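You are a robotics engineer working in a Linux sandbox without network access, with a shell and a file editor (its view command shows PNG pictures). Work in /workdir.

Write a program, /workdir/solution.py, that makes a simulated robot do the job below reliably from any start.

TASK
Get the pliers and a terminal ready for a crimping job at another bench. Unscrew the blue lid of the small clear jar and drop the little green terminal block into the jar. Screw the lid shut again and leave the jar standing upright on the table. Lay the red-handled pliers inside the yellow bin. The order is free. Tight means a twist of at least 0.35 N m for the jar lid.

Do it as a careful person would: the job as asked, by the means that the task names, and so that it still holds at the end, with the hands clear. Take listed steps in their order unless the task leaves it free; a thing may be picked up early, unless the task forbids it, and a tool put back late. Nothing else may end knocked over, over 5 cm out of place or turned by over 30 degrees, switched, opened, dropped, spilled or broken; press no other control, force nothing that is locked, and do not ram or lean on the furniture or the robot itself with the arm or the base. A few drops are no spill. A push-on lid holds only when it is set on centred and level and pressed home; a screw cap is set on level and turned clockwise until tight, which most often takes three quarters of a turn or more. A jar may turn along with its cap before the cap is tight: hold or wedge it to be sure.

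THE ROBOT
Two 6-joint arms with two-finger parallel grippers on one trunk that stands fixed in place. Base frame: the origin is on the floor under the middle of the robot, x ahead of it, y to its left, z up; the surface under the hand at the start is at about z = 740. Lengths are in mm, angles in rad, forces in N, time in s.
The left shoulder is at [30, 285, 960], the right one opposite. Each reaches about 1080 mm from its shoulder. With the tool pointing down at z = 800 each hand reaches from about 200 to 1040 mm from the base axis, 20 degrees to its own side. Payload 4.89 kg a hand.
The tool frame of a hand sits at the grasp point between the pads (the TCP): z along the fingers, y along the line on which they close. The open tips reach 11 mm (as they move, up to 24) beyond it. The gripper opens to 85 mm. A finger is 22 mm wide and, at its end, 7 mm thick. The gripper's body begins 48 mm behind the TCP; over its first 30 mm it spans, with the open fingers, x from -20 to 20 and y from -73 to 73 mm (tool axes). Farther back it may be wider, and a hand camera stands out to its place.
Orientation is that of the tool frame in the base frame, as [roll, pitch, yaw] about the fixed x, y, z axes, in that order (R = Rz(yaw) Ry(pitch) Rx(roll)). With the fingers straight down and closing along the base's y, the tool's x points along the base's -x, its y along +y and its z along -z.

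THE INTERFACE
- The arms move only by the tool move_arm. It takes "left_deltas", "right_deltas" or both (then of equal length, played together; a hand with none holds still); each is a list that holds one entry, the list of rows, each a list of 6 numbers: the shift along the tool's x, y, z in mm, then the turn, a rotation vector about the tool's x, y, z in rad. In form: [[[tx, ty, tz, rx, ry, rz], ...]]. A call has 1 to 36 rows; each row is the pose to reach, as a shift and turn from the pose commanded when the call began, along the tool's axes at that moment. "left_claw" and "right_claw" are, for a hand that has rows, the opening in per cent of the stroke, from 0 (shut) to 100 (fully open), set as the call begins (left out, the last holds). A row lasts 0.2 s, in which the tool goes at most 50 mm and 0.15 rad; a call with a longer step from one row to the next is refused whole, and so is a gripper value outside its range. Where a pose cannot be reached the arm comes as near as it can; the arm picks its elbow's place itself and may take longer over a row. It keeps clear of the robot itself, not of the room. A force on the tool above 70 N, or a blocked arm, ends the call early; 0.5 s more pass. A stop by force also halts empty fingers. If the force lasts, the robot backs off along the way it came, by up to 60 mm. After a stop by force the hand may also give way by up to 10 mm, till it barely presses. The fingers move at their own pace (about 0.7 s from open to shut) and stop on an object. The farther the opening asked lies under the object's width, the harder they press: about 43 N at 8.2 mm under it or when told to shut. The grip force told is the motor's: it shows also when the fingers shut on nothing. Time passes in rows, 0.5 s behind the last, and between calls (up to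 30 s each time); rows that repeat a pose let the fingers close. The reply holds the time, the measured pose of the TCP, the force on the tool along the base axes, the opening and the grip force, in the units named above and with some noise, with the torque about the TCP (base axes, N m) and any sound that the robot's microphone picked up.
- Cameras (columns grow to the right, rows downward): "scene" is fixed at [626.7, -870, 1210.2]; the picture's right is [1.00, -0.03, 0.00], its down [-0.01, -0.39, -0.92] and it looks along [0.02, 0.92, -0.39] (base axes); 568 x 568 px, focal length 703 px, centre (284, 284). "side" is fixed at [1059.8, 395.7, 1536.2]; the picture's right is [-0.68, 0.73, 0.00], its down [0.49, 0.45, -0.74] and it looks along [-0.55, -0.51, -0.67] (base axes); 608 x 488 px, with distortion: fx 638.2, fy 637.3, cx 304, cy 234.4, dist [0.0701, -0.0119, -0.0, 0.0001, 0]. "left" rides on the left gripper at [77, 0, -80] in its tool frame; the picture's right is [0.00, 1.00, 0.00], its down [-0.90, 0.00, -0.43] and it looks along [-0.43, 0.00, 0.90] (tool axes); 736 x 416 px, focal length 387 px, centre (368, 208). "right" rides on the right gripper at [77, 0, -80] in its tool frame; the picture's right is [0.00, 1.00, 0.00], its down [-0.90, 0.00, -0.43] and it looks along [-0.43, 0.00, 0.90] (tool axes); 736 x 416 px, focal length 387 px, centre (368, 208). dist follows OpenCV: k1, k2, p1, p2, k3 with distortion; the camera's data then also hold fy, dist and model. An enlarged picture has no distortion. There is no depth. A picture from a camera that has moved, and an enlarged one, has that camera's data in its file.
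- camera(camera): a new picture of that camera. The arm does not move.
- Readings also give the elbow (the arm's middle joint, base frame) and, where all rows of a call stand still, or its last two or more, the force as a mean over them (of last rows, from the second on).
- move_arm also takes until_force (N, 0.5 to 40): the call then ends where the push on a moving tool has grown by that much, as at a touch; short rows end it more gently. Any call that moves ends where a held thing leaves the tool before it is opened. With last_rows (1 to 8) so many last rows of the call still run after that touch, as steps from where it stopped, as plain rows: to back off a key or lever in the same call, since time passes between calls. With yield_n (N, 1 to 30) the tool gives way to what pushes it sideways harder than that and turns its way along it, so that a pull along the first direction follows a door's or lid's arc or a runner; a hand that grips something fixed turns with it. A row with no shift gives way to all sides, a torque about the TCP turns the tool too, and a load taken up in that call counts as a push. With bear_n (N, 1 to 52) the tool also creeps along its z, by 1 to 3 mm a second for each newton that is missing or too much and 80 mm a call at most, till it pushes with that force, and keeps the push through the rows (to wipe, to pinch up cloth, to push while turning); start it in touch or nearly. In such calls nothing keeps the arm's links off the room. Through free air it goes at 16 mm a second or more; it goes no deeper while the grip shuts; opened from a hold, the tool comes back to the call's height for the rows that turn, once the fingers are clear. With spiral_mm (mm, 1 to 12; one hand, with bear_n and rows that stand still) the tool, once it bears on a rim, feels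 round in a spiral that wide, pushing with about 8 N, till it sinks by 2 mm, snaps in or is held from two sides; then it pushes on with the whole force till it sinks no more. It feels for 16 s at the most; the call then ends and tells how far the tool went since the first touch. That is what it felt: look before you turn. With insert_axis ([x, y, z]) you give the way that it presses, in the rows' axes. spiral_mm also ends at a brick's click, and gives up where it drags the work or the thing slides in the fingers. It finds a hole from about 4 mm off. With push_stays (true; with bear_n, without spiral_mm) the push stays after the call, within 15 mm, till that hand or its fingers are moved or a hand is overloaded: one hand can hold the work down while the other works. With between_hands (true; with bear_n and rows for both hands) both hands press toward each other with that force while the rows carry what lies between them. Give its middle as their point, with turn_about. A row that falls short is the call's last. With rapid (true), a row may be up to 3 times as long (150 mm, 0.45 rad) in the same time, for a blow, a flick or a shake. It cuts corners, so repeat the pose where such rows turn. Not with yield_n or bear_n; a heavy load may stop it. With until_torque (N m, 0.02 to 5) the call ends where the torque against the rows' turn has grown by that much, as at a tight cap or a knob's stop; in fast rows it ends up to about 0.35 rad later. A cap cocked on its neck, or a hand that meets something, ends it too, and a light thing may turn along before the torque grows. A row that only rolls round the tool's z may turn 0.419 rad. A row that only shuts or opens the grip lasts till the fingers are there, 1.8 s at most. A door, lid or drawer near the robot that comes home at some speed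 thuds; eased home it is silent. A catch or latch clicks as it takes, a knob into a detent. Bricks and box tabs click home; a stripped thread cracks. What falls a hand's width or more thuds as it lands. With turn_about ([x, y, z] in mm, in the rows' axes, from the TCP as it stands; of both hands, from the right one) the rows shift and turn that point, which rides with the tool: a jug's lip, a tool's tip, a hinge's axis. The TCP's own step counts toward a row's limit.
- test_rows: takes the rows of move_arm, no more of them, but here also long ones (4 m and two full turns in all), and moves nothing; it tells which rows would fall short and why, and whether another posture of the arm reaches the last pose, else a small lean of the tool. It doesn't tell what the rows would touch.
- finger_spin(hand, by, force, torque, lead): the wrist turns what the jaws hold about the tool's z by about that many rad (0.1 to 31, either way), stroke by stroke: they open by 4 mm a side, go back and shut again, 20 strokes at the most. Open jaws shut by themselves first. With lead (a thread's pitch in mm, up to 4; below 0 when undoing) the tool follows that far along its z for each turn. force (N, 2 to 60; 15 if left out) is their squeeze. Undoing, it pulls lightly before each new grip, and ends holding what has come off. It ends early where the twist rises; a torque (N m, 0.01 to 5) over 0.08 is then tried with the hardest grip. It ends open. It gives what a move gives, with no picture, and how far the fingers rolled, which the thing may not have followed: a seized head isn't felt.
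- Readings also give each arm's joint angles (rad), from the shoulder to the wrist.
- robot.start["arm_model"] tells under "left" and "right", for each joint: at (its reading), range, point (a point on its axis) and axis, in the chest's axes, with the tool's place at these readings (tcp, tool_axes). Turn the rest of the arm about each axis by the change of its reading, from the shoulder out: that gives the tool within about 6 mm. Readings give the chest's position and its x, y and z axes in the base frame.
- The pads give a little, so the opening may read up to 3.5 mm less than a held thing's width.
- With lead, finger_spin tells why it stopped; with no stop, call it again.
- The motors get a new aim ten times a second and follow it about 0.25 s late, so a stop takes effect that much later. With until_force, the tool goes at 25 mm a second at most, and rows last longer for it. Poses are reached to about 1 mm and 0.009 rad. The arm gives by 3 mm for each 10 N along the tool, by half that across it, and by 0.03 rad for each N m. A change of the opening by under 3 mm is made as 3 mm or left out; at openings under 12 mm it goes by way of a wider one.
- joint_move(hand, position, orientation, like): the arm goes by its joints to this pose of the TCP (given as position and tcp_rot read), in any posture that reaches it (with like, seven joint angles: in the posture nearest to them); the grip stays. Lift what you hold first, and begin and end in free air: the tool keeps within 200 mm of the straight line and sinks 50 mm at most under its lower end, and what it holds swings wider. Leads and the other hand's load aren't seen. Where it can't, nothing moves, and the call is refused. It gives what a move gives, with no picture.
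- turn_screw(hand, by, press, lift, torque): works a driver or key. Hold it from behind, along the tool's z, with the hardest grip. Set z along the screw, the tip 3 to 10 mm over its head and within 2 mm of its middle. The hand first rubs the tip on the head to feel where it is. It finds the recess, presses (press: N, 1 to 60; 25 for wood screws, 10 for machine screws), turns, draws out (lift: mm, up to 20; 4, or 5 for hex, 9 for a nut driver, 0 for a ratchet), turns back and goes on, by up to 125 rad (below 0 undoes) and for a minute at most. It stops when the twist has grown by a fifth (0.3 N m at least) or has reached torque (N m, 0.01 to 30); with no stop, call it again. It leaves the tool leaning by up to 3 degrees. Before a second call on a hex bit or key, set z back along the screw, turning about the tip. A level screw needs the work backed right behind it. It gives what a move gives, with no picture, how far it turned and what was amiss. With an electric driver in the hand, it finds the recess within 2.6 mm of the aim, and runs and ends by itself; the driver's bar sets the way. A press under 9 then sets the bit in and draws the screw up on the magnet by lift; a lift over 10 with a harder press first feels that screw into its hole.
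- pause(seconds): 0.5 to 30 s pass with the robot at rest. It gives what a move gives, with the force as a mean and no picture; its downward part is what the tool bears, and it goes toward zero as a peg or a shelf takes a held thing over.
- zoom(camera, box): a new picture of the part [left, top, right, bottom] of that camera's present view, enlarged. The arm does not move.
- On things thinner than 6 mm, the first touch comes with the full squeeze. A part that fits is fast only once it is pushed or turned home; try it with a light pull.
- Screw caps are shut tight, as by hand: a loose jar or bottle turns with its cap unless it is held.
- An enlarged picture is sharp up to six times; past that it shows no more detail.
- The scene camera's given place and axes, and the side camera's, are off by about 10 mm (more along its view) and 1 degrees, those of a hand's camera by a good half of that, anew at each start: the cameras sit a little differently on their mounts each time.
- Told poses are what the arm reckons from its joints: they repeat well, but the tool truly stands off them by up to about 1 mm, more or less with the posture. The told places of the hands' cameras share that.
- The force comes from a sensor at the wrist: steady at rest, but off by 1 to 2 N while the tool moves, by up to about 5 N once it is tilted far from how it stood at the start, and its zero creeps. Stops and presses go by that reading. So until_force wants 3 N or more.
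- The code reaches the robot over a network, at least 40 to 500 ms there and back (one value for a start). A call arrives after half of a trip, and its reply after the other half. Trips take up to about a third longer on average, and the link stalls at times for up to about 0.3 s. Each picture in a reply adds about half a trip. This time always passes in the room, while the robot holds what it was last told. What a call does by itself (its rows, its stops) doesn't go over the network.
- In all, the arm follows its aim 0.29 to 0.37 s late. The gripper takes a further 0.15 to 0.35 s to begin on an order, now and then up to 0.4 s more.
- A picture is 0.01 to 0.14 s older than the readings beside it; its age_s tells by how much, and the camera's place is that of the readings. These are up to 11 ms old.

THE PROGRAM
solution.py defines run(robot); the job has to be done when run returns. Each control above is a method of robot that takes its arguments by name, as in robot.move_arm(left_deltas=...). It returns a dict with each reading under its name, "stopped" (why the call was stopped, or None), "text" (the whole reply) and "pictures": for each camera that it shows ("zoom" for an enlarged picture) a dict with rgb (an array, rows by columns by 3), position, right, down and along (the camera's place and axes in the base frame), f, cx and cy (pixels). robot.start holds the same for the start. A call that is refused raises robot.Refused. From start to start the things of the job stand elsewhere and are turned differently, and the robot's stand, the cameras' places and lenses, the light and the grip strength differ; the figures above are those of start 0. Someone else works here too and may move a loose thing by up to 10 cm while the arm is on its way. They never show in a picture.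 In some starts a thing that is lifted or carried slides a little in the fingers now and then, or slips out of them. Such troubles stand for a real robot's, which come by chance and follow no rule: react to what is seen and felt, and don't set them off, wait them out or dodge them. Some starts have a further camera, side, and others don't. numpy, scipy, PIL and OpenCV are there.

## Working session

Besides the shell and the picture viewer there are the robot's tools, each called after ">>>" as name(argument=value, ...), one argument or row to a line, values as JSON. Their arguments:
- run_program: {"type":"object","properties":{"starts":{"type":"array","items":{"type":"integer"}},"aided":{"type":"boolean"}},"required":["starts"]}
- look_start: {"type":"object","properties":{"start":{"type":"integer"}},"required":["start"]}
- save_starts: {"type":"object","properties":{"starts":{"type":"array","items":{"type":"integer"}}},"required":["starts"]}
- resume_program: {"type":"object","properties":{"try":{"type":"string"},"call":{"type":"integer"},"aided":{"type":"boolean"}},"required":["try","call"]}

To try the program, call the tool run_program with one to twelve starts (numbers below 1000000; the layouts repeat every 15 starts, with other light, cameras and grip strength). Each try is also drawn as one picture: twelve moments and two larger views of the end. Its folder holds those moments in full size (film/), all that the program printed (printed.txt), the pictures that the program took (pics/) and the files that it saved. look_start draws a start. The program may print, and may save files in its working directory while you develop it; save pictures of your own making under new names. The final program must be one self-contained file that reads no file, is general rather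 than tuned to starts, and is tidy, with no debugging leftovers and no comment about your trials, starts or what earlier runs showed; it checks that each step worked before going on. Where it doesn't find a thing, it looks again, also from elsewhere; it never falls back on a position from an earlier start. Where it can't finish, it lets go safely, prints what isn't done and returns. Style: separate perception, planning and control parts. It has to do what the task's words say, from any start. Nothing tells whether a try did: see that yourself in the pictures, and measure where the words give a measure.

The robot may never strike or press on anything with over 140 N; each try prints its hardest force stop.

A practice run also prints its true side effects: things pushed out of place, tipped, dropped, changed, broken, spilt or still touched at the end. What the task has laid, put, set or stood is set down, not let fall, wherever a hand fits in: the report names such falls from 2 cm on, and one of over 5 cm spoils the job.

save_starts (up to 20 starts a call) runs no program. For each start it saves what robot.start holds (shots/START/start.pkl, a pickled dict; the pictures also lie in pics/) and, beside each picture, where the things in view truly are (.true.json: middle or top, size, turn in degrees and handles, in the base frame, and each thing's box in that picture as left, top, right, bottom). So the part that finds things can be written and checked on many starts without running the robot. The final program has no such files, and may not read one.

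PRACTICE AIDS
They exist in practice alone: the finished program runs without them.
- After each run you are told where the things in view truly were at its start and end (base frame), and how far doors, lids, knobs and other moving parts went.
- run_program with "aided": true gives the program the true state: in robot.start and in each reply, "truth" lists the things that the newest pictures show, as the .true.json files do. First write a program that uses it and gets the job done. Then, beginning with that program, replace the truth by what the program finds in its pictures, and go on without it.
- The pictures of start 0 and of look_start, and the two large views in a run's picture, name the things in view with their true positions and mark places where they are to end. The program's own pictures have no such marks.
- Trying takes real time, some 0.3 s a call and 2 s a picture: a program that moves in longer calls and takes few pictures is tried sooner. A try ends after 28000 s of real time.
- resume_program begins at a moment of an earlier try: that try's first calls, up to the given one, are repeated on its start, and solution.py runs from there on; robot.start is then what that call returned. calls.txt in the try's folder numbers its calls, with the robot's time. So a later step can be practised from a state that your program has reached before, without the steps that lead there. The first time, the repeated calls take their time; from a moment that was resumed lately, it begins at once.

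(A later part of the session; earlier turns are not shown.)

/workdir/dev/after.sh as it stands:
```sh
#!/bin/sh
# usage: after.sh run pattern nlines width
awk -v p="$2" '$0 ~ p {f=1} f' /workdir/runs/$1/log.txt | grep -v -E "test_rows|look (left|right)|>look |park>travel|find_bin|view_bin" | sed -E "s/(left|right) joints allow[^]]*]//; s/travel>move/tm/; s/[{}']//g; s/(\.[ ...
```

```bash
cd /workdir && cat dev/parts/4_control.py
```

```text
# ------------------------------------------------------------------------------- control

class Arm:
    """One arm, its gripper and its camera."""

    LEVER = np.array([1.0, 1.0, 1.0, 100.0, 100.0, 100.0])     # weighs turns against shifts

    def __init__(self, robot, side):
        self.robot, self.side = robot, side
        self.reading = robot.start
        self.base = np.add(robot.start["chest position"], robot.start["arm_model"][side]["point"][0])
        self.rest = make_pose([430.0, np.sign(self.base[1]) * 540.0, NOMINAL_TABLE + 360], np.pi)
        self.travel_height = NOMINAL_TABLE + TRAVEL_HEIGHT
        self.tint, self.mount = tint_of(robot.start["pictures"][side]), np.zeros(6)
        self.first_view = View(robot.start["pictures"][side], self.tint)
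        self.aim = self.pose        # the commanded pose, from which the rows of a call count
        self.caution = 1            # grows each time that the arm falls short of a pose
        self.squeezing = self.slipped = False

    def read(self, name):
        return np.array(self.reading[f"{self.side}_{name}"], float)

    @property
    def pose(self):
        axes = Rotation.from_euler("xyz", self.read("tcp_rot")).as_matrix()
        return self.unwound(pose_of(self.read("position"), axes))

    @property
    def gap(self):
        return float(self.read("finger_gap"))

    @property
    def twist(self):
        return abs(self.read("wrist_torque")[2])

    @property
    def loaded(self):
        return self.squeezing and not self.slipped and self.gap > 3.5

    def homeward(self, point):
        """The heading in the middle of the wrist's range."""
        return azimuth_of(point[:3] - self.base) + np.pi

    def unwound(self, pose):
        return np.r_[pose[:3], wrap(pose[3], self.homeward(pose)), pose[4:]]

    def path(self, poses, step, turn, start=None):
        path, last = [], self.aim if start is None else start
        for pose in map(self.unwound, poses):
            change = pose - last
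            count = max(np.linalg.norm(change[:3]) / step, (abs(change[3]) + np.linalg.norm(change[4:])) / turn)
            path += list(np.linspace(last, pose, int(count) + 2)[1:])
            last = pose
        return path

    def deltas(self, path):
        axes = axes_of(self.aim)
        rows = [np.r_[(pose - self.aim)[:3] @ axes, Rotation.from_matrix(axes.T @ axes_of(pose)).as_rotvec()]
                for pose in path]
        return {f"{self.side}_deltas": [np.array(rows).tolist()]}

    def route(self, goal, height=None, via=()):
        """The corners of the way to the goal, over everything that stands on the table."""
        goal, height = self.unwound(goal), height or self.travel_height
        if distance(self.aim, goal) < 15 and abs(goal - self.aim)[3:].max() < 0.25:
            return [goal]
        up, down = [[at_height(end, height)] if end[2] < height - 3 else [] for end in (self.aim, goal)]
        return up + [at_height(pose, height) for pose in via] + down + [goal]

    def can_reach(self, goal):
        """Whether the arm gets to the goal from above, with a little to spare."""
        wrist = goal[:3] - WRIST * axes_of(goal)[:, 2]
        twist = wrap(goal[3] - self.homeward(goal))
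        if distance(wrist, self.base) > 950 or abs(twist) > rad(168):
            return False
        spare = self.caution * np.r_[6 * flat(azimuth_of(wrist - self.base)), 0.03 * twist, 0, 0]
        path = self.path([at_height(goal, max(goal[2], self.travel_height)) + spare, goal + spare], 400, 1.0)
        try:
            return "fall short" not in self.robot.test_rows(**self.deltas(path))["text"]
        except self.robot.Refused:
            return False

    def first_reached(self, poses):
        return next((pose for pose in poses if self.can_reach(pose)), None)

    def command(self, rows, **options):
        try:
            self.reading = self.robot.move_arm(**self.deltas(rows), **options)
        except self.robot.Refused as refusal:
            raise Trouble(f"the {self.side} arm refused a move ({refusal})") from refusal
        self.slipped |= "left the tool" in (self.reading["stopped"] or "")

    def follow(self, path, **options):
        """Run along the path; tells why the arm stopped early, if it did."""
        while path:
            part, path = path[:36], path[36:]
            self.command(part, **options)
            stopped, way = self.reading["stopped"], (part[-1] - self.aim) * self.LEVER
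            done = np.clip((self.pose - self.aim) * self.LEVER @ way / (way @ way + 1e-9), 0, 1)
            self.aim = self.aim + (done if stopped else 1.0) * way / self.LEVER
            error = np.linalg.norm((self.pose - self.aim) * self.LEVER)
            if error > 6:
                self.aim = self.pose
            if stopped:
                return stopped
            if error > 30:
                self.caution = min(self.caution + 0.5, 2)
                raise Trouble(f"the {self.side} arm fell short of a pose")
        return None

    def move(self, *poses, step=45.0, turn=0.14, **options):
        return self.follow(self.path([*poses, poses[-1]], step, turn), **options)

    def travel(self, goal, opening=None, height=None, via=()):
        """Go to the goal through free air."""
        for _ in range(2):
            stopped = self.move(*[pose for corner in self.route(goal, height, via) for pose in (corner, corner)],
                                **self.claw(opening))
            if stopped:
                raise Trouble(f"the {self.side} arm was stopped on its way ({stopped})")
            self.aim[:3] = self.pose[:3]
            if np.linalg.norm((self.pose - self.aim) * self.LEVER) > 1.0:
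                self.aim = self.pose
            if np.linalg.norm(self.aim[:3] - goal[:3]) < 4:
                return

    def lower(self, goal, force=4.0, gently=0.0):
        """Go down to the goal, the last so many mm gently, or till a touch; tells the height left."""
        brake = self.unwound(at_height(goal, min(goal[2] + gently, self.aim[2])))
        self.follow(self.path([brake], 10, 0.05) + self.path([goal, goal], 1.6, 0.05, brake), until_force=force)
        return self.pose[2] - goal[2]

    def rise(self, height=None):
        """Draw the hand straight up to the travel height."""
        height = height or self.travel_height
        if self.aim[2] < height - 3:
            start = raised(self.aim, 3)
            self.move(start, at_height(start, height), step=25)

    def claw(self, gap):
        if gap is None:
            return {}
        self.squeezing, self.slipped = gap == 0, False
        return {f"{self.side}_claw": float(np.clip(100 * gap / STROKE, 0, 100))}

    def grip(self, gap):
        """Set the fingers; 0 squeezes with the full force."""
        self.follow([self.aim] * 2, **self.claw(gap))

    def feel_in(self):
        """Feel round in a spiral till the held thing sinks onto its seat."""
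        self.command([self.aim] * 3, bear_n=8, spiral_mm=6)
        self.aim = self.pose

    def build_twist(self, twist):
        """Turn on clockwise in small steps; tells whether that twist was then read at rest."""
        for _ in range(10):
            self.follow([self.aim - [0, 0, 0, rad(0.7), 0, 0]] * 4)
            if self.twist >= twist:
                return True
        return False

    def look(self):
        return View(self.robot.camera(camera=self.side)["pictures"][self.side], self.tint, self.mount)
```

```bash
cd /workdir && cat dev/parts/5_task.py | head -420
```

```text
# ---------------------------------------------------------------------------------- task

PLIERS = Kind("pliers", find_pliers,
              [Grip(0.0, 48.0, (4, 0), 0), Grip(np.pi, 48.0, (4, 0), 0.6),
               Grip(0.0, 24.0, (PIVOT, 0), 7), Grip(np.pi, 24.0, (PIVOT, 0), 7)],
              slacks=(15.0, 8.0), half_length=60.0, room=48.0)
BLOCK = Kind("terminal block", find_terminal,
             [Grip(turn, TERMINAL.width, (aside, 0), abs(aside) / 3) for aside in (0, -9, 9) for turn in rad([0, 180])]
             + [Grip(turn, TERMINAL.length, (0, aside), 1 + abs(aside) / 2)
                for aside in (0, -8, 8) for turn in rad([90, 270])],
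             slacks=(20.0, 9.0), half_length=0.0, room=50.0)
LID = Kind("lid", find_loose_lid, [Grip(turn, LID_WIDTH, (0, 0), 0) for turn in rad(np.arange(0, 360, 30))],
           slacks=(20.0, 9.0), half_length=0.0, room=55.0)


class Bench:
    """What is known of the bench, and the looking and handling that all steps share."""

    def __init__(self, robot):
        self.left, self.right = Arm(robot, "left"), Arm(robot, "right")
        self.table = NOMINAL_TABLE
        self.seen = {}              # name -> Thing, as last seen
        self.doubts = []            # (place, style, weight): against grasps of things that lie there
        self.hold = None            # the right hand's pose while it holds the jar
        self.load = None            # what is being carried

    @property
    def jar(self):
        """The middle of the jar's foot."""
        return at_height(self.seen["jar"].place, self.table)

    def free_arms(self):
        return [self.right, self.left] if self.hold is None else [self.left]

    def nearest_arm(self, point):
        return min(self.free_arms(), key=lambda arm: distance(point, arm.base))

    def park(self, arm):
        if np.linalg.norm(arm.aim[:3] - arm.rest[:3]) > 30:
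            arm.travel(arm.rest)

    def use(self, arm):
        """Give this arm the bench."""
        for other in self.free_arms():
            if other is not arm:
                self.park(other)
        return arm

    def obstacles(self, jar=True):
        parts = [jar_spheres(self.jar) if jar else np.zeros((0, 4))]
        if "bin" in self.seen:
            parts.append(bin_spheres(self.seen["bin"]))
        if self.hold is not None:
            parts.append(hand_spheres(self.hold, 2 * JAR_RADIUS))
        return np.concatenate(parts)

    # -------- looking

    def look_at(self, arm, target, reach, headings=None):
        """A picture of the target, or None if this arm cannot get one."""
        home = self.use(arm).homeward(target)
        poses = viewpoints(target, headings or [home, home + 0.7, home - 0.7], reach)
        pose = arm.first_reached(pose for pose in poses if pose[2] > arm.travel_height - 25)
        if pose is None:
            return None
        arm.travel(pose, None if arm.squeezing else STROKE)
        return arm.look()

    def glimpses(self, name, find):
        """Where the thing may be: as last seen, then as pictures from all over the bench have it."""
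        last = self.seen.get(name)
        yield from [last] if last else (find(arm.first_view) for arm in (self.right, self.left))
        for reach in (400, 310):
            for target in ([at_height(last.place, self.table)] if last else []) + lookouts(self.table):
                view = self.look_at(self.nearest_arm(target), target, reach)
                yield view and find(view)

    def search(self, name, find, confirm):
        for glimpse in self.glimpses(name, find):
            thing = glimpse and confirm(glimpse)
            if thing:
                self.seen[name] = thing
                return thing
        raise Lost(f"no picture shows the {name}")

    def locate(self, kind):
        def find(view):
            return kind.find(view, self.table)

        def confirm(thing):
            for _ in range(3):
                view = self.look_at(self.nearest_arm(thing.place), thing.place, 300)
                aimed_at, thing = thing.place, view and find(view)
                if not thing or distance(thing.place, aimed_at) < 70:
                    break
            return thing

        return self.search(kind.name, find, confirm)

    def locate_jar(self, arm):
        def find(view):
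            return find_lid(view, self.table + JAR_TOP, 45)

        def confirm(lid):
            view = self.look_at(arm, lid.place, 250)
            return view and find(view)

        return self.search("jar", find, confirm)

    def glance_at_jar(self):
        """See whether the shut jar has been shifted."""
        view = self.look_at(self.nearest_arm(self.jar), raised(self.jar, JAR_TOP), 250)
        self.seen["jar"] = view and find_lid(view, self.table + JAR_TOP) or self.seen["jar"]

    def view_bin(self, arm, bin_):
        """A picture from above the bin, with its length across it."""
        rim = raised(bin_.place, BIN.height)
        across = wrap(bin_.yaw + np.pi / 2, arm.homeward(rim), np.pi)
        return self.look_at(arm, rim, 240, [across, across + np.pi])

    def measure_bin(self, arm, bin_):
        for _ in range(3):
            view = self.view_bin(arm, bin_)
            whole = view and find_bin(view, self.table, least_share=0.55)
            if whole and distance(whole.place, bin_.place) < 40:
                return whole
            bin_ = whole or view and find_bin(view, self.table)
            if not bin_:
                break
        return None

    def locate_bin(self):
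        self.search("bin", lambda view: find_bin(view, self.table), lambda bin_: self.measure_bin(self.left, bin_))

    def calibrate_camera(self, arm):
        """Measure how the camera sits on the hand, and the table's height, by the jar's lid."""
        top, sightings = self.locate_jar(arm).place, []
        for pose in calibration_poses(top, wrap(np.pi, arm.homeward(top))):
            if arm.can_reach(pose):
                arm.travel(pose)
                view = arm.look()
                found = lid_outline(view, top[2], 45)
                if found:
                    sightings.append((view, *found))
        if len(sightings) < 5:
            raise Trouble("there are too few views of the lid")
        mount, top, worst = calibrate(sightings)
        if worst > 1.8:
            raise Trouble("the views of the lid disagree")
        arm.mount, self.seen["jar"], self.table = mount, Thing(top, 0.0), top[2] - JAR_TOP
        arm.travel_height = self.table + TRAVEL_HEIGHT

    # -------- picking and placing

    def doubt(self, kind, style):
        """What speaks against that grasp: up to 1 for what is seen, 1 more for each failure."""
        place = self.seen[kind.name].place
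        return max([weight for at, which, weight in self.doubts if which == style and distance(at, place) < 10] + [0])

    def note_clutter(self, kind, view):
        thing = self.seen[kind.name]
        for grip, slack in product(kind.grips, kind.slacks):
            share = clutter(view, finger_prints(thing, grip, slack))
            if share > 0.04:
                self.doubts.append((thing.place, style_of(grip, slack), min(2 * share, 0.95)))

    def choose_grasp(self, arm, kind, plain=False):
        obstacles = self.obstacles()
        options = grasps(kind, self.seen[kind.name], self.use(arm).base, lambda style: self.doubt(kind, style))
        options = [grasp for grasp in options if grasp.plain or not plain]
        rooms = [clearance(grasp.pose, grasp.opening, obstacles) for grasp in options]
        for least, most in ((8, np.inf), (-2, 8)):
            for grasp, room in zip(options, rooms):
                if least < room <= most and arm.can_reach(grasp.pose):
                    return grasp
        return None

    def failure(self, kind, grasp, what):
        """The trouble to raise for a grasp that has failed, which is then distrusted at this place."""
        self.doubts.append((self.seen[kind.name].place, grasp.style, self.doubt(kind, grasp.style) + 1))
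        return Trouble(f"{what} the {kind.name}")

    def hover(self, arm, kind, plain):
        """Bring the open hand just over the thing, and follow it till it is seen to lie there."""
        for looks in range(6):
            grasp = self.choose_grasp(arm, kind, plain)
            if grasp is None:
                raise Trouble(f"the {arm.side} hand cannot get at the {kind.name}")
            above = raised(grasp.pose, HOVER)
            steady = looks > 0 and distance(arm.aim, above) < 6
            if steady and abs(wrap(arm.aim[3] - above[3])) < 0.25:
                arm.aim[:3] = arm.pose[:3]
                arm.move(above, **arm.claw(grasp.opening))
                return grasp
            arm.travel(at_height(above, arm.travel_height - 40), grasp.opening)
            if arm.lower(above, force=6) > 5:
                raise self.failure(kind, grasp, "the hand met something above")
            if steady and looks > 2:
                return grasp
            view = arm.look()
            thing = kind.find(view, self.table)
            if thing is None:
                if hidden(self.seen[kind.name].place, view.origin, self.obstacles()):
                    return grasp
                raise self.failure(kind, grasp, "the last look does not show")
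            self.seen[kind.name] = thing
            self.note_clutter(kind, view)
        raise Trouble(f"the {kind.name} kept moving")

    def corners(self, arm, kind, start, goal):
        """Nothing is carried over the jar."""
        return detour(arm.unwound(start), arm.unwound(goal), self.jar, 80 + 1.2 * kind.half_length)

    def carry_height(self, arm, kind, start, goal):
        """Low where the way is clear, so that nothing can fall far."""
        if goal is None:
            return arm.travel_height
        low, obstacles = self.table + LOW_CARRY, self.obstacles(jar=False)
        way = [at_height(pose, low) for pose in (start, *self.corners(arm, kind, start, goal), goal)]
        room = min(clearance(pose, arm.gap, obstacles) for pose in arm.path(way, 30, 0.3, arm.unwound(way[0])))
        return low if room > 5 + 1.4 * kind.half_length else arm.travel_height

    def pick(self, arm, kind, plain=False, bound_for=None):
        """Pick the thing up, with the fingertips just above what it lies on; gives the hand's pose there."""
        grasp = self.hover(arm, kind, plain)
        reach_gained = tip_reach(grasp.width) - tip_reach(grasp.opening)
        if arm.lower(raised(grasp.pose, -reach_gained - 6), gently=13) > 11:
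            raise self.failure(kind, grasp, "the fingers met something on their way down to")
        arm.move(raised(arm.aim, reach_gained + TIP_CLEARANCE))
        arm.grip(0)
        if abs(arm.gap - grasp.width) > 8 or not arm.loaded:
            arm.grip(grasp.opening)
            raise self.failure(kind, grasp, "the grip missed")
        pose = arm.aim.copy()
        self.load = Load(arm, kind, pose, self.carry_height(arm, kind, pose, bound_for))
        arm.rise(self.load.height)
        self.check_load()
        return pose

    def check_load(self):
        arm, kind, _, _ = self.load
        if not arm.loaded:
            self.load, self.seen[kind.name] = None, Thing(at_height(arm.pose[:3], self.table), 0.0)
            raise Trouble(f"the {kind.name} slipped out of the fingers")

    def carry(self, pose):
        arm, kind, _, height = self.load
        try:
            arm.travel(pose, height=height, via=self.corners(arm, kind, arm.aim, pose))
        finally:
            self.check_load()

    def set_down(self, pose):
        """Lower what is being carried till it rests, and let go."""
        arm, kind, _, height = self.load
        if distance(arm.aim, pose) > 1.5:
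            self.carry(at_height(pose, height))
        short = arm.lower(raised(pose, -8), gently=20) - 8
        self.check_load()
        if short > 25:
            raise Trouble(f"something is in the way of the {kind.name}")
        if short > 6:
            arm.lower(raised(pose, -2), force=10, gently=30)
        arm.grip(arm.gap + 11)
        self.load, self.seen[kind.name] = None, Thing(at_height(pose[:3], self.table), 0.0)
        arm.rise()

    def choose_spot(self, arm, kind, pose_for, wish, yaws, suits=lambda spot: True):
        """A free place near the wish at which this arm can set the thing down."""
        obstacles, gap = self.obstacles(), kind.grips[0].width + kind.slacks[0]
        for reach in (400, 330, 470):
            view = self.look_at(arm, wish, reach)
            spots = free_spots(FreeTable(view, wish), kind, wish, yaws) if view else []
            roomy = (spot for spot in spots if suits(spot) and clearance(pose_for(spot), gap, obstacles) > 20)
            for spot in islice(roomy, 20):
                if arm.can_reach(pose_for(spot)):
                    return spot
        raise Trouble(f"there is no free place for the {kind.name}")

    def drag_clear(self, kind):
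        """Set a fingertip on a thing that has no room round it for a grasp, and draw it away."""
        thing, obstacles = self.seen[kind.name], self.obstacles()
        for arm in self.free_arms():
            roomy = (pose for pose in presses(thing, arm.base) if clearance(pose, 0, obstacles) > 5)
            pose = self.use(arm).first_reached(roomy)
            if pose is not None:
                break
        else:
            raise Trouble(f"neither hand can get at the {kind.name}")

        def pose_for(spot):
            return carried_to(pose, thing, spot)

        spot = self.choose_spot(arm, kind._replace(room=kind.room / 2), pose_for, thing.place, [thing.yaw],
                                lambda spot: can_drag(kind, thing, spot, pose, obstacles))
        arm.travel(at_height(pose, arm.travel_height), 0)
        arm.lower(pose, force=5, gently=22)
        arm.move(at_height(pose_for(spot), arm.aim[2]), step=6, until_force=12)
        arm.rise()
        arm.grip(STROKE)
        self.seen[kind.name] = spot

    def bring_near(self, kind, wish=RELAY_PLACE):
        """Move a thing to a free place where the left hand can take it."""
        for arm in self.free_arms():
            grasp = self.choose_grasp(arm, kind)
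            if grasp and self.doubt(kind, grasp.style) < 1:
                break
        else:
            self.doubts.clear()
            self.drag_clear(kind)
            return
        thing = self.seen[kind.name]
        spot = self.choose_spot(arm, kind, lambda spot: carried_to(grasp.pose, thing, spot),
                                self.jar + wish, rad([90, 270, 135, 315]))
        start = self.pick(arm, kind, bound_for=carried_to(grasp.pose, thing, spot))
        thing = self.seen[kind.name]
        pose = arm.first_reached(carried_to(start, thing, Thing(spot.place, spot.yaw + turn)) for turn in (0, np.pi))
        if pose is None:
            raise Trouble(f"the place for the {kind.name} is out of reach")
        self.set_down(pose)

    def lid_place(self, arm, headings):
        """The pose in which this arm sets the lid down on a free place near the jar."""
        def pose_for(spot):
            return make_pose(at_height(spot.place, grip_height(self.table, LID_WIDTH)), spot.yaw)

        return pose_for(self.choose_spot(arm, LID, pose_for, self.jar + LID_PLACE, headings))

    def turn_lid_over(self):
        """Pass an upturned lid from the left hand to the right, which lays it down the right way up."""
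        left, right = self.left, self.right
        place = self.lid_place(right, rad([180, 225, 135]))
        depth = self.pick(left, LID, plain=True)[2] - self.table - LID_HEIGHT / 2
        give, take = face_to_face(raised(self.jar + RELAY_PLACE, TRAVEL_HEIGHT + 20), depth)
        self.load = self.load._replace(height=left.travel_height)
        self.carry(give)
        right.travel(shifted(take, -60 * axes_of(take)[:, 2]), STROKE)
        if not right.move(take, step=8, until_force=6):
            right.grip(0)
        if right.loaded and abs(right.gap - LID_WIDTH) < 4:
            self.load = Load(right, LID, place, right.travel_height)
        other = right if self.load.arm is left else left
        other.grip(STROKE)
        other.move(shifted(other.aim, -60 * axes_of(other.aim)[:, 2]), step=15)
        self.park(other)
        if other is right:
            raise Trouble("the right hand missed the lid")
        self.set_down(place)

    def clear_hands(self):
        """After trouble: put back what is being carried, and lift the free hands."""
        if self.load:
            arm, _, pose, height = self.load
            try:
                arm.rise(height)
                self.check_load()
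                self.set_down(pose)
            except Trouble:
                if arm.loaded:
                    arm.lower(at_height(arm.aim, pose[2] - 8), gently=20)
                    arm.grip(arm.gap + 11)
                self.load = None
        for arm in self.free_arms():
            if arm.squeezing:
                arm.grip(arm.gap + 14)
            arm.rise()


class PliersJob:
    """Lay the pliers in the bin."""

    def __init__(self, bench):
        self.bench, self.done = bench, False

    def step(self):
        bench = self.bench
        bench.locate_bin()
        if in_bin(bench.locate(PLIERS), bench.seen["bin"]):
            self.done = True
            return
        for _ in range(3):
            arm = self.direct_hand()
            if arm:
                break
            bench.bring_near(PLIERS)
            bench.locate(PLIERS)
        else:
            raise Trouble("no hand can take the pliers to the bin")
        if arm is not bench.left:
            bench.seen["bin"] = bench.measure_bin(arm, bench.seen["bin"]) or bench.seen["bin"]
        height = bench.pick(arm, PLIERS, plain=True)[2] - bench.table
        bench.set_down(self.line_up(arm, height))
        view = bench.view_bin(arm, bench.seen["bin"])
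        bin_, pliers = view and find_bin(view, bench.table), view and find_pliers(view, bench.table + BIN_FLOOR)
        self.done = bool(bin_ and pliers) and in_bin(pliers, bin_)
        if not self.done:
            raise Trouble("the pliers are not seen in the bin")

    def direct_hand(self):
        """A hand that can take the pliers straight to the bin."""
        bench = self.bench
        for arm in bench.free_arms():
            if bench.choose_grasp(arm, PLIERS, plain=True):
                if arm.first_reached(bin_poses(bench.seen["bin"], 25.0)) is not None:
                    return arm
        return None

    def line_up(self, arm, height):
        """Carry the pliers over the bin as it stands now; gives the pose that lays them in."""
        bench = self.bench
        for _ in range(3):
            pose = arm.first_reached(bin_poses(bench.seen["bin"], height))
            if pose is None:
                raise Trouble("the bin is out of reach")
            bench.carry(at_height(pose, arm.travel_height))
            if bin_is_at(arm.look(), bench.seen["bin"]):
                return pose
            try:
                bench.seen["bin"] = bench.measure_bin(arm, bench.seen["bin"]) or bench.seen["bin"]
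```

```bash
cd /workdir && cat dev/parts/5_task.py | tail -n +421
```

```text
            finally:
                bench.check_load()
        raise Trouble("the bin is not where it was")


class JarJob:
    """Open the jar, drop the terminal block in and screw the jar shut."""

    def __init__(self, bench):
        self.bench, self.arm = bench, bench.left
        self.top = None             # the middle of the shut lid's top, as the left camera has it
        self.to_fill, self.staged, self.strayed, self.filled = True, False, False, False
        self.lid_on, self.tight, self.standing = True, True, True

    @property
    def done(self):
        return self.tight and self.standing and not self.to_fill

    def step(self):
        if self.tight and not self.to_fill:
            self.leave()
        elif self.tight and not self.staged:
            self.stage()
        elif self.bench.hold is None:
            self.hold()
        elif self.lid_on:
            self.open()
        elif self.to_fill and self.staged:
            self.fill()
        else:
            self.close()

    def review(self):
        """See from above whether the lid lies on the held jar, or else the block in it."""
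        bench = self.bench
        if bench.hold is None or self.tight:
            return
        view = bench.look_at(self.arm, bench.jar, 290, [bench.hold[3] + turn for turn in (0, 0.7, 1.4)])
        if view:
            self.lid_on = lid_on_jar(view, bench.jar)
            if not self.lid_on and block_in_jar(view, bench.jar):
                self.to_fill, self.filled = False, True

    def stage(self):
        """Have the block lie on the near side, where the holding arm will not be in the way."""
        bench = self.bench
        self.release()
        block = bench.locate(BLOCK).place
        if distance(block, bench.jar) < 55:
            self.slide_jar(35 * flat(azimuth_of(bench.jar - block)))
        near = block[0] < bench.jar[0] + RELAY_PLACE[0] + 15
        if self.strayed or not (near and bench.choose_grasp(self.arm, BLOCK, plain=True)):
            bench.bring_near(BLOCK)
        self.staged = True

    def leave(self):
        """Let go of the shut jar, and see that it stands upright by itself."""
        bench = self.bench
        self.release()
        if abs(bench.locate_jar(bench.right).place[2] - bench.table - JAR_TOP) > 6:
            raise Trouble("the jar does not stand as it should")
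        self.standing = True

    # -------- the holding hand

    def hold(self):
        bench = self.bench
        arm = bench.use(bench.right)
        for _ in range(3):
            if self.tight:
                bench.locate_jar(arm)
            walls = bench.obstacles(jar=False)
            pose = arm.first_reached(pose for pose in holds(bench.jar, arm.base) if clearance(pose, STROKE, walls) > 5)
            if pose is None:
                raise Trouble("there is no room to hold the jar")
            arm.travel(shifted(pose, 62 * UP - 40 * flat(pose[3])), STROKE)
            lid = self.tight and find_lid(arm.look(), bench.table + JAR_TOP)
            if not self.tight or lid and distance(lid.place, bench.jar) < 5:
                break
        else:
            raise Trouble("the jar kept moving")
        arm.move(raised(pose, 65))
        if arm.lower(pose, force=5) > 8:
            raise Trouble("the hand met something on its way down to the jar")
        arm.grip(0)
        if abs(arm.gap - JAR_WIDTH) > 4:
            arm.grip(STROKE)
            raise Trouble("the grip missed the jar")
        bench.hold, self.standing = arm.aim.copy(), False

    def slide_jar(self, shift):
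        """Make room beside the shut jar."""
        bench = self.bench
        self.hold()
        bench.right.move(shifted(bench.hold, shift), step=5, until_force=10)
        self.release()
        bench.locate_jar(bench.right)

    def release(self):
        bench = self.bench
        if bench.hold is not None:
            bench.park(self.arm)
            bench.right.grip(STROKE)
            bench.right.rise()
            bench.hold = None

    # -------- the working hand

    def on_lid(self, turn, lift=0.0, top=None):
        """The pose on the lid, with the camera turned away from the holding hand."""
        return make_pose(raised(self.top if top is None else top, LID_GRIP + lift), self.bench.hold[3] + turn)

    def see_lid(self, height):
        lid = find_lid(self.arm.look(), height)
        if lid is None:
            raise Trouble("the lid is not where it should be")
        return lid.place

    def at_hand(self, kind):
        """Whether the left hand can take the thing while the jar is being held."""
        try:
            self.bench.locate(kind)
        except Lost:
            return False
        return self.bench.choose_grasp(self.arm, kind, plain=True) is not None

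    def open(self):
        bench, arm = self.bench, self.arm
        place = bench.lid_place(arm, bench.hold[3] + rad([40, 0, 80, 120]))
        arm.travel(self.on_lid(-SWING, HOVER, raised(bench.jar, JAR_TOP)), STROKE)
        top = self.see_lid(bench.table + JAR_TOP)
        arm.move(self.on_lid(-SWING, HOVER - 20, top))
        if arm.lower(self.on_lid(-SWING, 0, top), force=5) > 3:
            raise Trouble("the fingers met something on their way down to the lid")
        if self.tight:
            self.top = self.see_lid(top[2])
        if distance(top, self.top) < 3:
            self.unscrew()
        else:
            arm.grip(0)
        arm.move(raised(arm.aim, 18), step=4)
        seat = arm.aim.copy()
        if arm.move(shifted(seat, 10 * flat(bench.hold[3] + np.pi / 2)), step=2.5, until_force=6) and arm.loaded:
            arm.move(seat)
            arm.lower(raised(seat, -18), force=10)
            raise Trouble("the lid is still on its thread")
        self.lid_on = False
        bench.load = Load(arm, LID, place, bench.carry_height(arm, LID, arm.aim, place))
        bench.check_load()
        bench.set_down(place)

    def unscrew(self):
        """Turn the lid, stroke by stroke, till it has run freely for a whole turn."""
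        arm, free_strokes = self.arm, 0
        for _ in range(12):
            arm.grip(0)
            self.tight = False
            arm.move(self.on_lid(SWING, min(free_strokes + 1, 4) * STROKE_RISE), turn=0.1)
            free_strokes += arm.twist < 0.25
            if free_strokes * 2 * SWING > rad(350):
                return
            arm.grip(LID_WIDTH + 14)
            if free_strokes == 2:
                self.top = at_height(self.see_lid(self.top[2]), self.top[2])
                self.bench.seen["jar"] = Thing(self.top, 0.0)
            arm.move(self.on_lid(-SWING, free_strokes * STROKE_RISE), turn=0.3)
        raise Trouble("the lid does not turn")

    def fill(self):
        """Drop the block in; if it is not at hand, the jar has to be shut again and the block fetched."""
        bench, arm = self.bench, self.arm
        if not self.at_hand(BLOCK):
            self.staged, self.strayed = False, True
            return
        pose = make_pose(raised(bench.jar, JAR_RIM - DROP_DEPTH + tip_reach(0)), bench.hold[3] + rad(50))
        bench.pick(arm, BLOCK, plain=True, bound_for=pose)
        bench.carry(at_height(pose, bench.table + LOW_CARRY))
        short = arm.lower(pose)
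        bench.check_load()
        if short > DROP_DEPTH - 12:
            raise Trouble("the fingers do not go into the jar")
        arm.grip(arm.gap + 7)
        bench.load, bench.seen[BLOCK.name] = None, Thing(bench.jar, 0.0)
        arm.rise()
        self.review()
        if not self.filled:
            raise Trouble("the terminal block is not in the jar")

    def close(self):
        bench = self.bench
        if self.at_hand(LID) and not bench.seen[LID.name].upturned:
            bench.pick(self.arm, LID, plain=True, bound_for=self.on_lid(SWING))
            self.seat_lid()
            self.screw_down()
            return
        self.release()
        if bench.locate(LID).upturned and bench.choose_grasp(self.arm, LID, plain=True):
            bench.turn_lid_over()
        else:
            bench.bring_near(LID, LID_PLACE)

    def seat_lid(self):
        """Set the lid on the neck, allowing for where it sits in the fingers."""
        bench, arm = self.bench, self.arm
        for _ in range(3):
            bench.carry(self.on_lid(SWING, 30))
            offset = self.see_lid(arm.pose[2] - LID_GRIP) - arm.pose[:3]
            if np.hypot(*offset[:2]) > 7 or offset[2] > 5 - LID_GRIP:
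                raise Trouble("the lid has slid too far in the fingers")
            shut = make_pose(self.top - offset, bench.hold[3] + SWING)
            arm.move(raised(shut, 16))
            if arm.lower(shut, force=6, gently=14) > SEATED and arm.loaded:
                arm.feel_in()
            bench.check_load()
            if arm.pose[2] - shut[2] < SEATED:
                self.lid_on, bench.load = True, None
                return
            arm.move(raised(arm.aim, 15), step=5)
        raise Trouble("the lid does not sit down on the jar")

    def screw_down(self):
        """Turn the lid clockwise till the twist has risen, and see that it is all the way down."""
        arm = self.arm
        for stroke in range(9):
            lift = max(3.0 - stroke * STROKE_RISE, 0.0)
            arm.grip(LID_WIDTH + 14)
            arm.move(self.on_lid(SWING, lift), turn=0.3)
            arm.grip(0)
            resists = arm.move(self.on_lid(-SWING, lift - STROKE_RISE), turn=0.05, until_torque=TIGHTENING)
            if resists and arm.build_twist(PROOF):
                break
        else:
            raise Trouble("the lid does not get tight")
        arm.grip(STROKE)
        arm.move(self.on_lid(-SWING), turn=0.3)
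        if self.see_lid(self.top[2])[2] > self.top[2] + 1.8:
            raise Trouble("the lid stands too high")
        self.tight = True
        arm.rise()


def persist(bench, step, finished=lambda: True, review=lambda: None, patience=6):
    """Repeat the step till the work is finished, or till it has met with too much trouble."""
    troubled = False
    while patience > -3:
        try:
            if troubled:
                bench.clear_hands()
                review()
                troubled = False
            if patience <= 0:
                break
            step()
            if finished():
                return True
            patience -= 0.1
        except Trouble as trouble:
            print(f"Trouble: {trouble}.")
            troubled, patience = True, patience - (3 if isinstance(trouble, Lost) else 1)
    return False


def run(robot):
    bench = Bench(robot)
    pliers, jar = PliersJob(bench), JarJob(bench)
    if all(persist(bench, lambda: bench.calibrate_camera(arm)) for arm in (bench.right, bench.left)):
        persist(bench, pliers.step, lambda: pliers.done, bench.glance_at_jar)
        if not persist(bench, jar.step, lambda: jar.done, jar.review, patience=12):
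            jar.to_fill = False
            persist(bench, jar.step, lambda: jar.done, jar.review, patience=3)
            persist(bench, jar.release, patience=2)
        if not pliers.done:
            persist(bench, pliers.step, lambda: pliers.done, bench.glance_at_jar, patience=3)
    for arm in bench.free_arms():
        persist(bench, lambda: bench.park(arm), patience=2)

    results = {"the pliers lie in the bin": pliers.done, "the terminal block is in the jar": jar.filled,
               "the lid is screwed tight": jar.tight, "the jar stands upright": jar.standing}
    for result, reached in results.items():
        print(f"{'Done' if reached else 'NOT DONE'}: {result}.")
```

```bash
cd /workdir && cat dev/fault.py; ls runs | grep 028; dev/after.sh 028_start1004 "FAULT|slipped" 70 200
```

```text
import numpy as np
def install(sol,robot,pr):
    rng=np.random.default_rng(int(robot.start['pictures']['right']['rgb'][:20].sum()))
    def skip(self): self.bench.locate_bin(); self.done=True
    sol.PliersJob.step=skip
    sol.JarJob.stage=lambda self:setattr(self,'staged',True)
    def fill(self): self.to_fill=False
    sol.JarJob.fill=fill
    sd=sol.Bench.set_down; state={}
    def set_down(self,pose):
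        arm,kind=self.load[:2]
        if kind.name=='lid' and not state:
            state[1]=1; off=rng.uniform(15,55); pr(f'FAULT lid drop at {off:.0f}')
            arm.move(np.r_[self.jar[0]-off,self.jar[1],self.table+112,arm.aim[3:]],step=10)
            arm.grip(80); arm.squeezing=arm.slipped=True
            self.check_load()
        sd(self,pose)
    sol.Bench.set_down=set_down
025_start1028
028_start1004
028_start1007
 >>> FAULT lid drop at 44
112 step>open left t=194.4 [554.0,49.8,852.0] h=140.1 l=0.1 F=[0.0,0.0,0.5] gap=61.1 
 * jar lid [554.0,50.0,836.0] -81.0 0
113 step>open>grip left left_claw: 94.11 t=196.3 [554.0,49.9,852.0] h=140.1 l=0.1 F=[0.0,0.3,0.3] gap=80.0 
 * jar lid [485.0,74.0,746.0] -120.0 180
 >>> Trouble: the lid slipped out of the fingers.
114 clear_hands>grip left left_claw: 100.0 t=198.0 [554.0,49.9,852.0] h=140.1 l=0.1 F=[0.4,0.2,-0.3] gap=84.8 
115 clear_hands>rise left t=200.0 [553.8,49.9,930.6] h=140.1 l=0.2 F=[-0.3,-0.2,-0.1] gap=84.8 
117 review>look_at>travel left left_claw: 100.0 t=203.5 [610.7,-2.0,927.0] h=103.2 l=21.7 F=[-1.5,2.8,0.5] gap=84.8 
120 confirm>look_at>travel left left_claw: 100.0 t=207.0 [596.9,17.6,936.8] h=143.1 l=21.8 F=[-1.9,1.6,-0.3] gap=84.8 
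 = find_lid ([484.01, 73.67,753.57]),yaw=0.0,spread=0.0,upturned=False)
123 confirm>look_at>travel left left_claw: 100.0 t=209.3 [525.1,39.9,936.9] h=141.0 l=21.9 F=[-1.7,1.3,-0.3] gap=84.8 
 * parts jar [598.0,50.0,775.0] -90.0 0
 = find_lid ([484.39, 73.37,756.58]),yaw=0.0,spread=0.0,upturned=False)
 * parts jar [598.0,49.0,775.0] -90.0 0
 * parts jar [599.0,50.0,775.0] -90.0 0
127 close>release>grip right right_claw: 100.0 t=215.8 [600.1,43.2,778.9] h=103.1 l=71.9 F=[-2.1,0.2,2.2] gap=85.1 
128 close>release>rise right t=218.2 [599.4,43.2,930.7] h=103.1 l=71.9 F=[-2.4,0.4,2.0] gap=85.1 
131 confirm>look_at>travel left left_claw: 100.0 t=227.2 [525.8,39.0,936.5] h=140.7 l=22.0 F=[-1.0,1.8,0.6] gap=84.8 
 = find_lid ([484.45, 73.36,757.16]),yaw=0.0,spread=0.0,upturned=False)
136 choose_spot>look_at>travel right right_claw: 100.0 t=236.1 [509.7,104.5,1036.2] h=-130.6 l=22.1 F=[0.2,-1.8,1.0] gap=85.1 
141 pick>hover>travel left left_claw: 95.29 t=245.4 [484.4,72.9,889.8] h=149.9 l=0.1 F=[-0.3,0.3,0.6] gap=80.6 
142 pick>hover>lower left force: 6 t=249.7 [484.3,74.1,815.0] h=149.8 l=0.1 F=[0.3,-0.2,1.0] gap=80.6 
 = find_lid ([484.84, 73.86,753.01]),yaw=0.0,spread=0.0,upturned=False)
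145 turn_lid_over>pick>hover left left_claw: 95.29 t=251.6 [485.0,73.2,815.0] h=149.8 l=0.1 F=[-0.2,0.0,0.3] gap=80.6 
146 turn_lid_over>pick>lower left force: 4.0 t=256.3 [485.3,73.5,752.4] h=149.8 l=0.0 F=[0.0,0.6,1.1] gap=81.3 stopped in row 14 (left hand): the force on the tool changed by as much as was asked; the
147 close>turn_lid_over>pick left t=257.6 [485.2,73.2,759.7] h=149.8 l=0.1 F=[-0.2,0.2,-0.2] gap=80.6 
148 turn_lid_over>pick>grip left left_claw: 0.0 t=260.4 [485.2,73.2,759.7] h=149.8 l=0.1 F=[0.1,-0.3,-0.1] gap=61.1 
149 turn_lid_over>pick>rise left t=263.1 [484.7,73.4,929.9] h=149.8 l=0.1 F=[0.1,0.1,-0.3] gap=60.5 
 * jar lid [485.0,74.0,916.0] -111.0 180
150 turn_lid_over>carry>travel left t=267.3 [468.5,-45.9,949.8] h=179.8 l=90.1 F=[-4.9,-5.8,2.8] gap=60.5 
 * jar lid [469.0,-60.0,950.0] -2.0 90
151 close>turn_lid_over>travel right right_claw: 100.0 t=273.2 [467.1,-133.7,950.8] h=90.3 l=90.0 F=[-2.6,-0.5,1.7] gap=85.1 
 * jar lid [470.0,-60.0,950.0] -2.0 91
152 step>close>turn_lid_over right force: 6 t=276.7 [467.8,-73.7,950.1] h=90.3 l=90.0 F=[-2.6,-0.4,1.6] gap=85.1 
 * jar lid [470.0,-61.0,950.0] -2.0 91
153 close>turn_lid_over>grip right right_claw: 0.0 t=279.1 [468.8,-74.4,950.0] h=90.2 l=90.1 F=[-0.2,-2.3,1.5] gap=61.1 
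 * jar lid [469.0,-61.0,950.0] -2.0 91
154 close>turn_lid_over>grip left left_claw: 100.0 t=281.0 [468.7,-46.7,949.9] h=179.6 l=90.1 F=[-4.9,-6.4,3.3] gap=84.8 
 * jar lid [468.0,-60.0,950.0] -2.0 91
155 step>close>turn_lid_over left t=283.0 [468.4,13.4,949.7] h=179.6 l=90.1 F=[-4.8,-5.8,3.2] gap=84.8 
 * parts bin [468.0,536.0,802.0] 118.0 0
 * parts bin [448.0,551.0,802.0] 108.0 0
 >>> Trouble: the left arm fell short of a pose.
157 set_down>carry>travel right t=290.8 [480.9,-18.6,932.7] h=177.8 l=1.8 F=[25.7,-10.7,1.6] gap=60.2 
 * parts bin [446.0,554.0,802.0] 106.0 0
 * jar lid [481.0,-19.0,919.0] 178.0 2
158 set_down>carry>travel right t=292.3 [477.7,-16.2,932.5] h=178.6 l=1.3 F=[40.3,-13.3,3.4] gap=60.2 
 * parts bin [446.0,555.0,802.0] 106.0 0
 * jar lid [478.0,-17.0,919.0] 178.0 2
159 clear_hands>set_down>lower right force: 4.0 t=293.6 [477.9,-16.4,931.3] h=178.6 l=1.4 F=[0.9,0.1,1.0] gap=60.2 stopped in row 2 (right hand): the force on the tool changed by as much as was asked 
 * parts bin [445.0,556.0,802.0] 105.0 0
 * jar lid [478.0,-17.0,918.0] 178.0 2
160 clear_hands>lower right force: 4.0 t=296.4 [478.7,-15.5,890.6] h=178.6 l=1.4 F=[0.6,-1.1,1.3] gap=60.2 stopped in row 5 (right hand): the force on the tool changed by as much as was asked (hand on
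 * jar lid [479.0,-16.0,877.0] 178.0 2
161 clear_hands>grip right right_claw: 83.76 t=298.1 [478.6,-17.4,890.6] h=178.5 l=1.7 F=[1.9,-8.1,2.1] gap=70.1 heard: thud
 * jar lid [475.0,-8.0,746.0] 178.0 0
162 clear_hands>rise right t=299.8 [477.8,-16.2,930.0] h=178.5 l=1.5 F=[1.5,-1.6,-0.7] gap=70.7 
 >>> Trouble: the left arm fell short of a pose.
 >>> Trouble: the left arm fell short of a pose.
 >>> Trouble: the left arm fell short of a pose.
169 step>hold>travel right right_claw: 100.0 t=315.7 [609.6,4.7,840.8] h=103.1 l=72.2 F=[-1.6,0.1,2.2] gap=85.1 
170 step>hold right t=316.9 [599.8,43.2,844.0] h=103.2 l=72.1 F=[-2.2,0.2,1.9] gap=85.1 
171 step>hold>lower right force: 5 t=320.8 [599.8,43.5,778.5] h=103.1 l=72.2 F=[-1.8,0.4,2.4] gap=85.1 
172 step>hold>grip right right_claw: 0.0 t=323.2 [599.8,43.5,778.6] h=103.1 l=72.2 F=[-1.9,0.4,2.4] gap=57.9 
 * parts jar [598.0,50.0,775.0] -90.0 0
174 confirm>look_at>travel left left_claw: 100.0 t=327.1 [524.7,39.6,934.9] h=141.0 l=22.3 F=[-1.3,2.5,0.5] gap=84.8 
 = find_lid ([473.73, -8.27,751.95]),yaw=0.0,spread=0.0,upturned=False)
177 confirm>look_at>travel left left_claw: 100.0 t=329.4 [511.3,-46.8,937.0] h=133.9 l=22.2 F=[-1.2,2.8,0.7] gap=84.8 
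 * parts jar [598.0,49.0,775.0] -90.0 0
```

```bash
cd /workdir && dev/after.sh 028_start1007 "FAULT|slipped" 50 200
```

```text
 >>> FAULT lid drop at 43
102 step>open left t=186.2 [607.4,-0.7,852.0] h=134.2 l=0.2 F=[0.8,0.0,0.0] gap=61.2 
 * jar lid [607.0,0.0,836.0] -81.0 0
103 step>open>grip left left_claw: 94.11 t=188.1 [607.3,-0.9,852.1] h=134.2 l=0.2 F=[0.5,0.0,-0.2] gap=80.0 
 * jar lid [535.0,22.0,746.0] -123.0 180
 >>> Trouble: the lid slipped out of the fingers.
104 clear_hands>grip left left_claw: 100.0 t=190.3 [607.3,-0.9,852.1] h=134.2 l=0.2 F=[0.5,0.3,-0.1] gap=84.8 
105 clear_hands>rise left t=192.5 [607.4,-1.0,930.1] h=134.2 l=0.2 F=[-0.2,-0.3,-0.4] gap=84.8 
107 review>look_at>travel left left_claw: 100.0 t=196.2 [657.5,-53.8,927.4] h=97.5 l=21.9 F=[-0.5,-0.1,0.8] gap=84.8 
 * parts jar [650.0,0.0,775.0] -91.0 0
110 confirm>look_at>travel left left_claw: 100.0 t=199.9 [649.9,-34.0,936.4] h=142.4 l=22.0 F=[-0.4,-1.0,-0.3] gap=84.8 
 = find_lid ([533.53, 20.73,752.08]),yaw=0.0,spread=0.0,upturned=False)
113 confirm>look_at>travel left left_claw: 100.0 t=202.5 [574.6,-13.8,937.5] h=139.8 l=22.1 F=[0.2,-1.1,-0.3] gap=84.8 
 = find_lid ([534.69, 20.8 ,757.09]),yaw=0.0,spread=0.0,upturned=False)
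116 close>release>grip right right_claw: 100.0 t=209.1 [651.4,-7.4,779.5] h=97.5 l=72.1 F=[2.1,0.9,-2.3] gap=84.8 
117 close>release>rise right t=211.6 [652.0,-7.4,932.6] h=97.6 l=72.1 F=[1.9,0.8,-2.8] gap=84.8 
120 confirm>look_at>travel left left_claw: 100.0 t=221.5 [575.3,-14.1,937.7] h=139.9 l=22.1 F=[-0.8,-0.8,-0.2] gap=84.8 
 = find_lid ([534.64, 20.43,757.27]),yaw=0.0,spread=0.0,upturned=False)
125 choose_spot>look_at>travel right right_claw: 100.0 t=231.4 [567.4,48.4,1036.7] h=-137.3 l=22.0 F=[0.5,0.5,0.4] gap=84.8 
129 pick>hover>travel right right_claw: 95.29 t=236.0 [533.3,17.2,892.6] h=-120.0 l=12.0 F=[0.0,0.4,0.3] gap=80.8 
130 pick>hover>lower right force: 6 t=240.4 [533.0,18.2,816.8] h=-120.0 l=12.0 F=[-0.1,0.3,-0.1] gap=80.8 
 = find_lid ([536.1 , 21.82,754. ]),yaw=0.0,spread=0.0,upturned=False)
133 bring_near>pick>hover right right_claw: 95.29 t=242.8 [534.4,18.3,816.8] h=-120.0 l=12.0 F=[-0.3,0.2,-0.4] gap=80.8 
134 bring_near>pick>lower right force: 4.0 t=247.5 [534.2,19.0,755.3] h=-120.0 l=11.9 F=[0.3,0.3,1.0] gap=80.8 stopped in row 15 (right hand): the force on the tool changed by as much as was asked; th
135 close>bring_near>pick right t=248.9 [534.4,18.9,762.5] h=-120.0 l=12.0 F=[0.3,0.0,-0.8] gap=80.8 
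136 bring_near>pick>grip right right_claw: 0.0 t=251.6 [534.4,18.9,762.5] h=-120.0 l=12.0 F=[0.3,0.0,-0.9] gap=60.4 
 * jar lid [536.0,22.0,746.0] -123.0 180
137 bring_near>pick>rise right t=253.8 [534.3,18.7,852.3] h=-120.0 l=12.0 F=[0.6,0.3,-0.7] gap=60.4 
 * jar lid [536.0,22.0,836.0] -123.0 180
139 set_down>carry>travel right t=258.3 [527.9,-67.3,852.0] h=-30.0 l=12.0 F=[0.1,0.3,0.5] gap=60.4 
 * jar lid [525.0,-66.0,835.0] -33.0 180
140 bring_near>set_down>lower right force: 4.0 t=264.3 [528.1,-67.1,762.6] h=-30.0 l=12.0 F=[0.3,0.4,0.7] gap=60.4 stopped in row 18 (right hand): the force on the tool changed by as much as was asked
 * jar lid [525.0,-65.0,746.0] -33.0 180
141 bring_near>set_down>grip right right_claw: 84.00 t=266.3 [528.0,-67.1,762.6] h=-30.0 l=12.0 F=[0.2,0.1,0.6] gap=72.0 
142 bring_near>set_down>rise right t=269.1 [527.9,-67.4,931.3] h=-30.0 l=12.0 F=[0.4,0.5,-0.6] gap=72.0 
 >>> Trouble: there is no room to hold the jar.
 >>> Trouble: there is no room to hold the jar.
 >>> Trouble: there is no room to hold the jar.
 >>> Trouble: there is no room to hold the jar.
 >>> Trouble: there is no room to hold the jar.
 >>> Trouble: there is no room to hold the jar.
 >>> Trouble: there is no room to hold the jar.
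 >>> Trouble: there is no room to hold the jar.
 >>> Trouble: there is no room to hold the jar.
 >>> Trouble: there is no room to hold the jar.
 >>> Trouble: there is no room to hold the jar.
 >>> Trouble: there is no room to hold the jar.
 >>> Trouble: there is no room to hold the jar.
 >>> Trouble: there is no room to hold the jar.
 >>> Done: the pliers lie in the bin.
```

```bash
cd /workdir && awk '$1 ~ /^[0-9]+$/ {n=$1} n>=117 && n<=128' runs/028_start1007/log.txt | cut -c1-330; echo ...; awk '$1 ~ /^[0-9]+$/ {n=$1} n>=142 && n<=150' runs/028_start1007/log.txt | cut -c1-420
```

```text
117 close>release>rise  right  t=211.6 [652.0, -7.4, 932.6] h=97.6 l=72.1 F=[1.9, 0.8, -2.8] T=[0.38, 0.14, 0.24] gap=84.8 
118 use>park>travel  right  t=217.1 [430.0, -539.9, 1100.2] h=-179.9 l=0.1 F=[0.3, 0.5, -0.2] T=[-0.07, 0.08, -0.03] gap=84.8 
119 look_at>first_reached>can_reach test_rows left  every row is in reach
120 confirm>look_at>travel  left {'left_claw': 100.0} t=221.5 [575.3, -14.1, 937.7] h=139.9 l=22.1 F=[-0.8, -0.8, -0.2] T=[0.14, -0.09, -0.03] gap=84.8 
121 confirm>look_at>look camera left {'camera': 'left'} 
      = find_lid Thing(place=([534.64,  20.43, 757.27]), yaw=0.0, spread=0.0, upturned=False)
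122 use>park>travel  left  t=226.3 [430.1, 540.5, 1099.8] h=179.7 l=0.1 F=[0.0, -0.3, -0.2] T=[0.06, -0.01, -0.01] gap=84.8 
123 bring_near>choose_grasp>can_reach test_rows right  every row is in reach
124 look_at>first_reached>can_reach test_rows right  every row is in reach
125 choose_spot>look_at>travel  right {'right_claw': 100.0} t=231.4 [567.4, 48.4, 1036.7] h=-137.3 l=22.0 F=[0.5, 0.5, 0.4] T=[-0.06, 0.04, -0.03] gap=84.8 
126 choose_spot>look_at>look camera right {'camera': 'right'} 
127 bring_near>choose_spot>can_reach test_rows right  every row is in reach
128 hover>choose_grasp>can_reach test_rows right  every row is in reach
...
142 bring_near>set_down>rise  right  t=269.1 [527.9, -67.4, 931.3] h=-30.0 l=12.0 F=[0.4, 0.5, -0.6] T=[-0.06, 0.08, -0.03] gap=72.0 
143 hold>first_reached>can_reach test_rows right  right hand would fall short: row 5, 6, 7 (row 5: joint 6 at its end (1 is at the shoulder); short by 8.0 mm an
144 hold>first_reached>can_reach test_rows right  right hand would fall short: row 5, 6, 7 (row 5: joint 6 at its end (1 is at the shoulder); short by 7.0 mm an
145 hold>first_reached>can_reach test_rows right  right hand would fall short: row 5, 6 (row 5: joint 6 at its end (1 is at the shoulder); short by 8.0 mm and 1
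146 hold>first_reached>can_reach test_rows right  right hand would fall short: row 5, 6, 7 (row 5: joint 6 at its end (1 is at the shoulder); short by 6.0 mm an
147 hold>first_reached>can_reach test_rows right  right hand would fall short: row 5, 6, 7, 8 (row 5: joint 6 at its end (1 is at the shoulder); short by 7.0 mm
148 hold>first_reached>can_reach test_rows right  right hand would fall short: row 5, 6 (row 5: joint 6 at its end (1 is at the shoulder); short by 10.0 mm and 
149 hold>first_reached>can_reach test_rows right  right hand would fall short: row 3, 4 (row 3: joint 6 at its end (1 is at the shoulder); short by 15.0 mm and 
  >>> Trouble: there is no room to hold the jar.
150 hold>first_reached>can_reach test_rows right  right hand would fall short: row 5, 6, 7 (row 5: joint 6 at its end (1 is at the shoulder); short by 8.0 mm an
```

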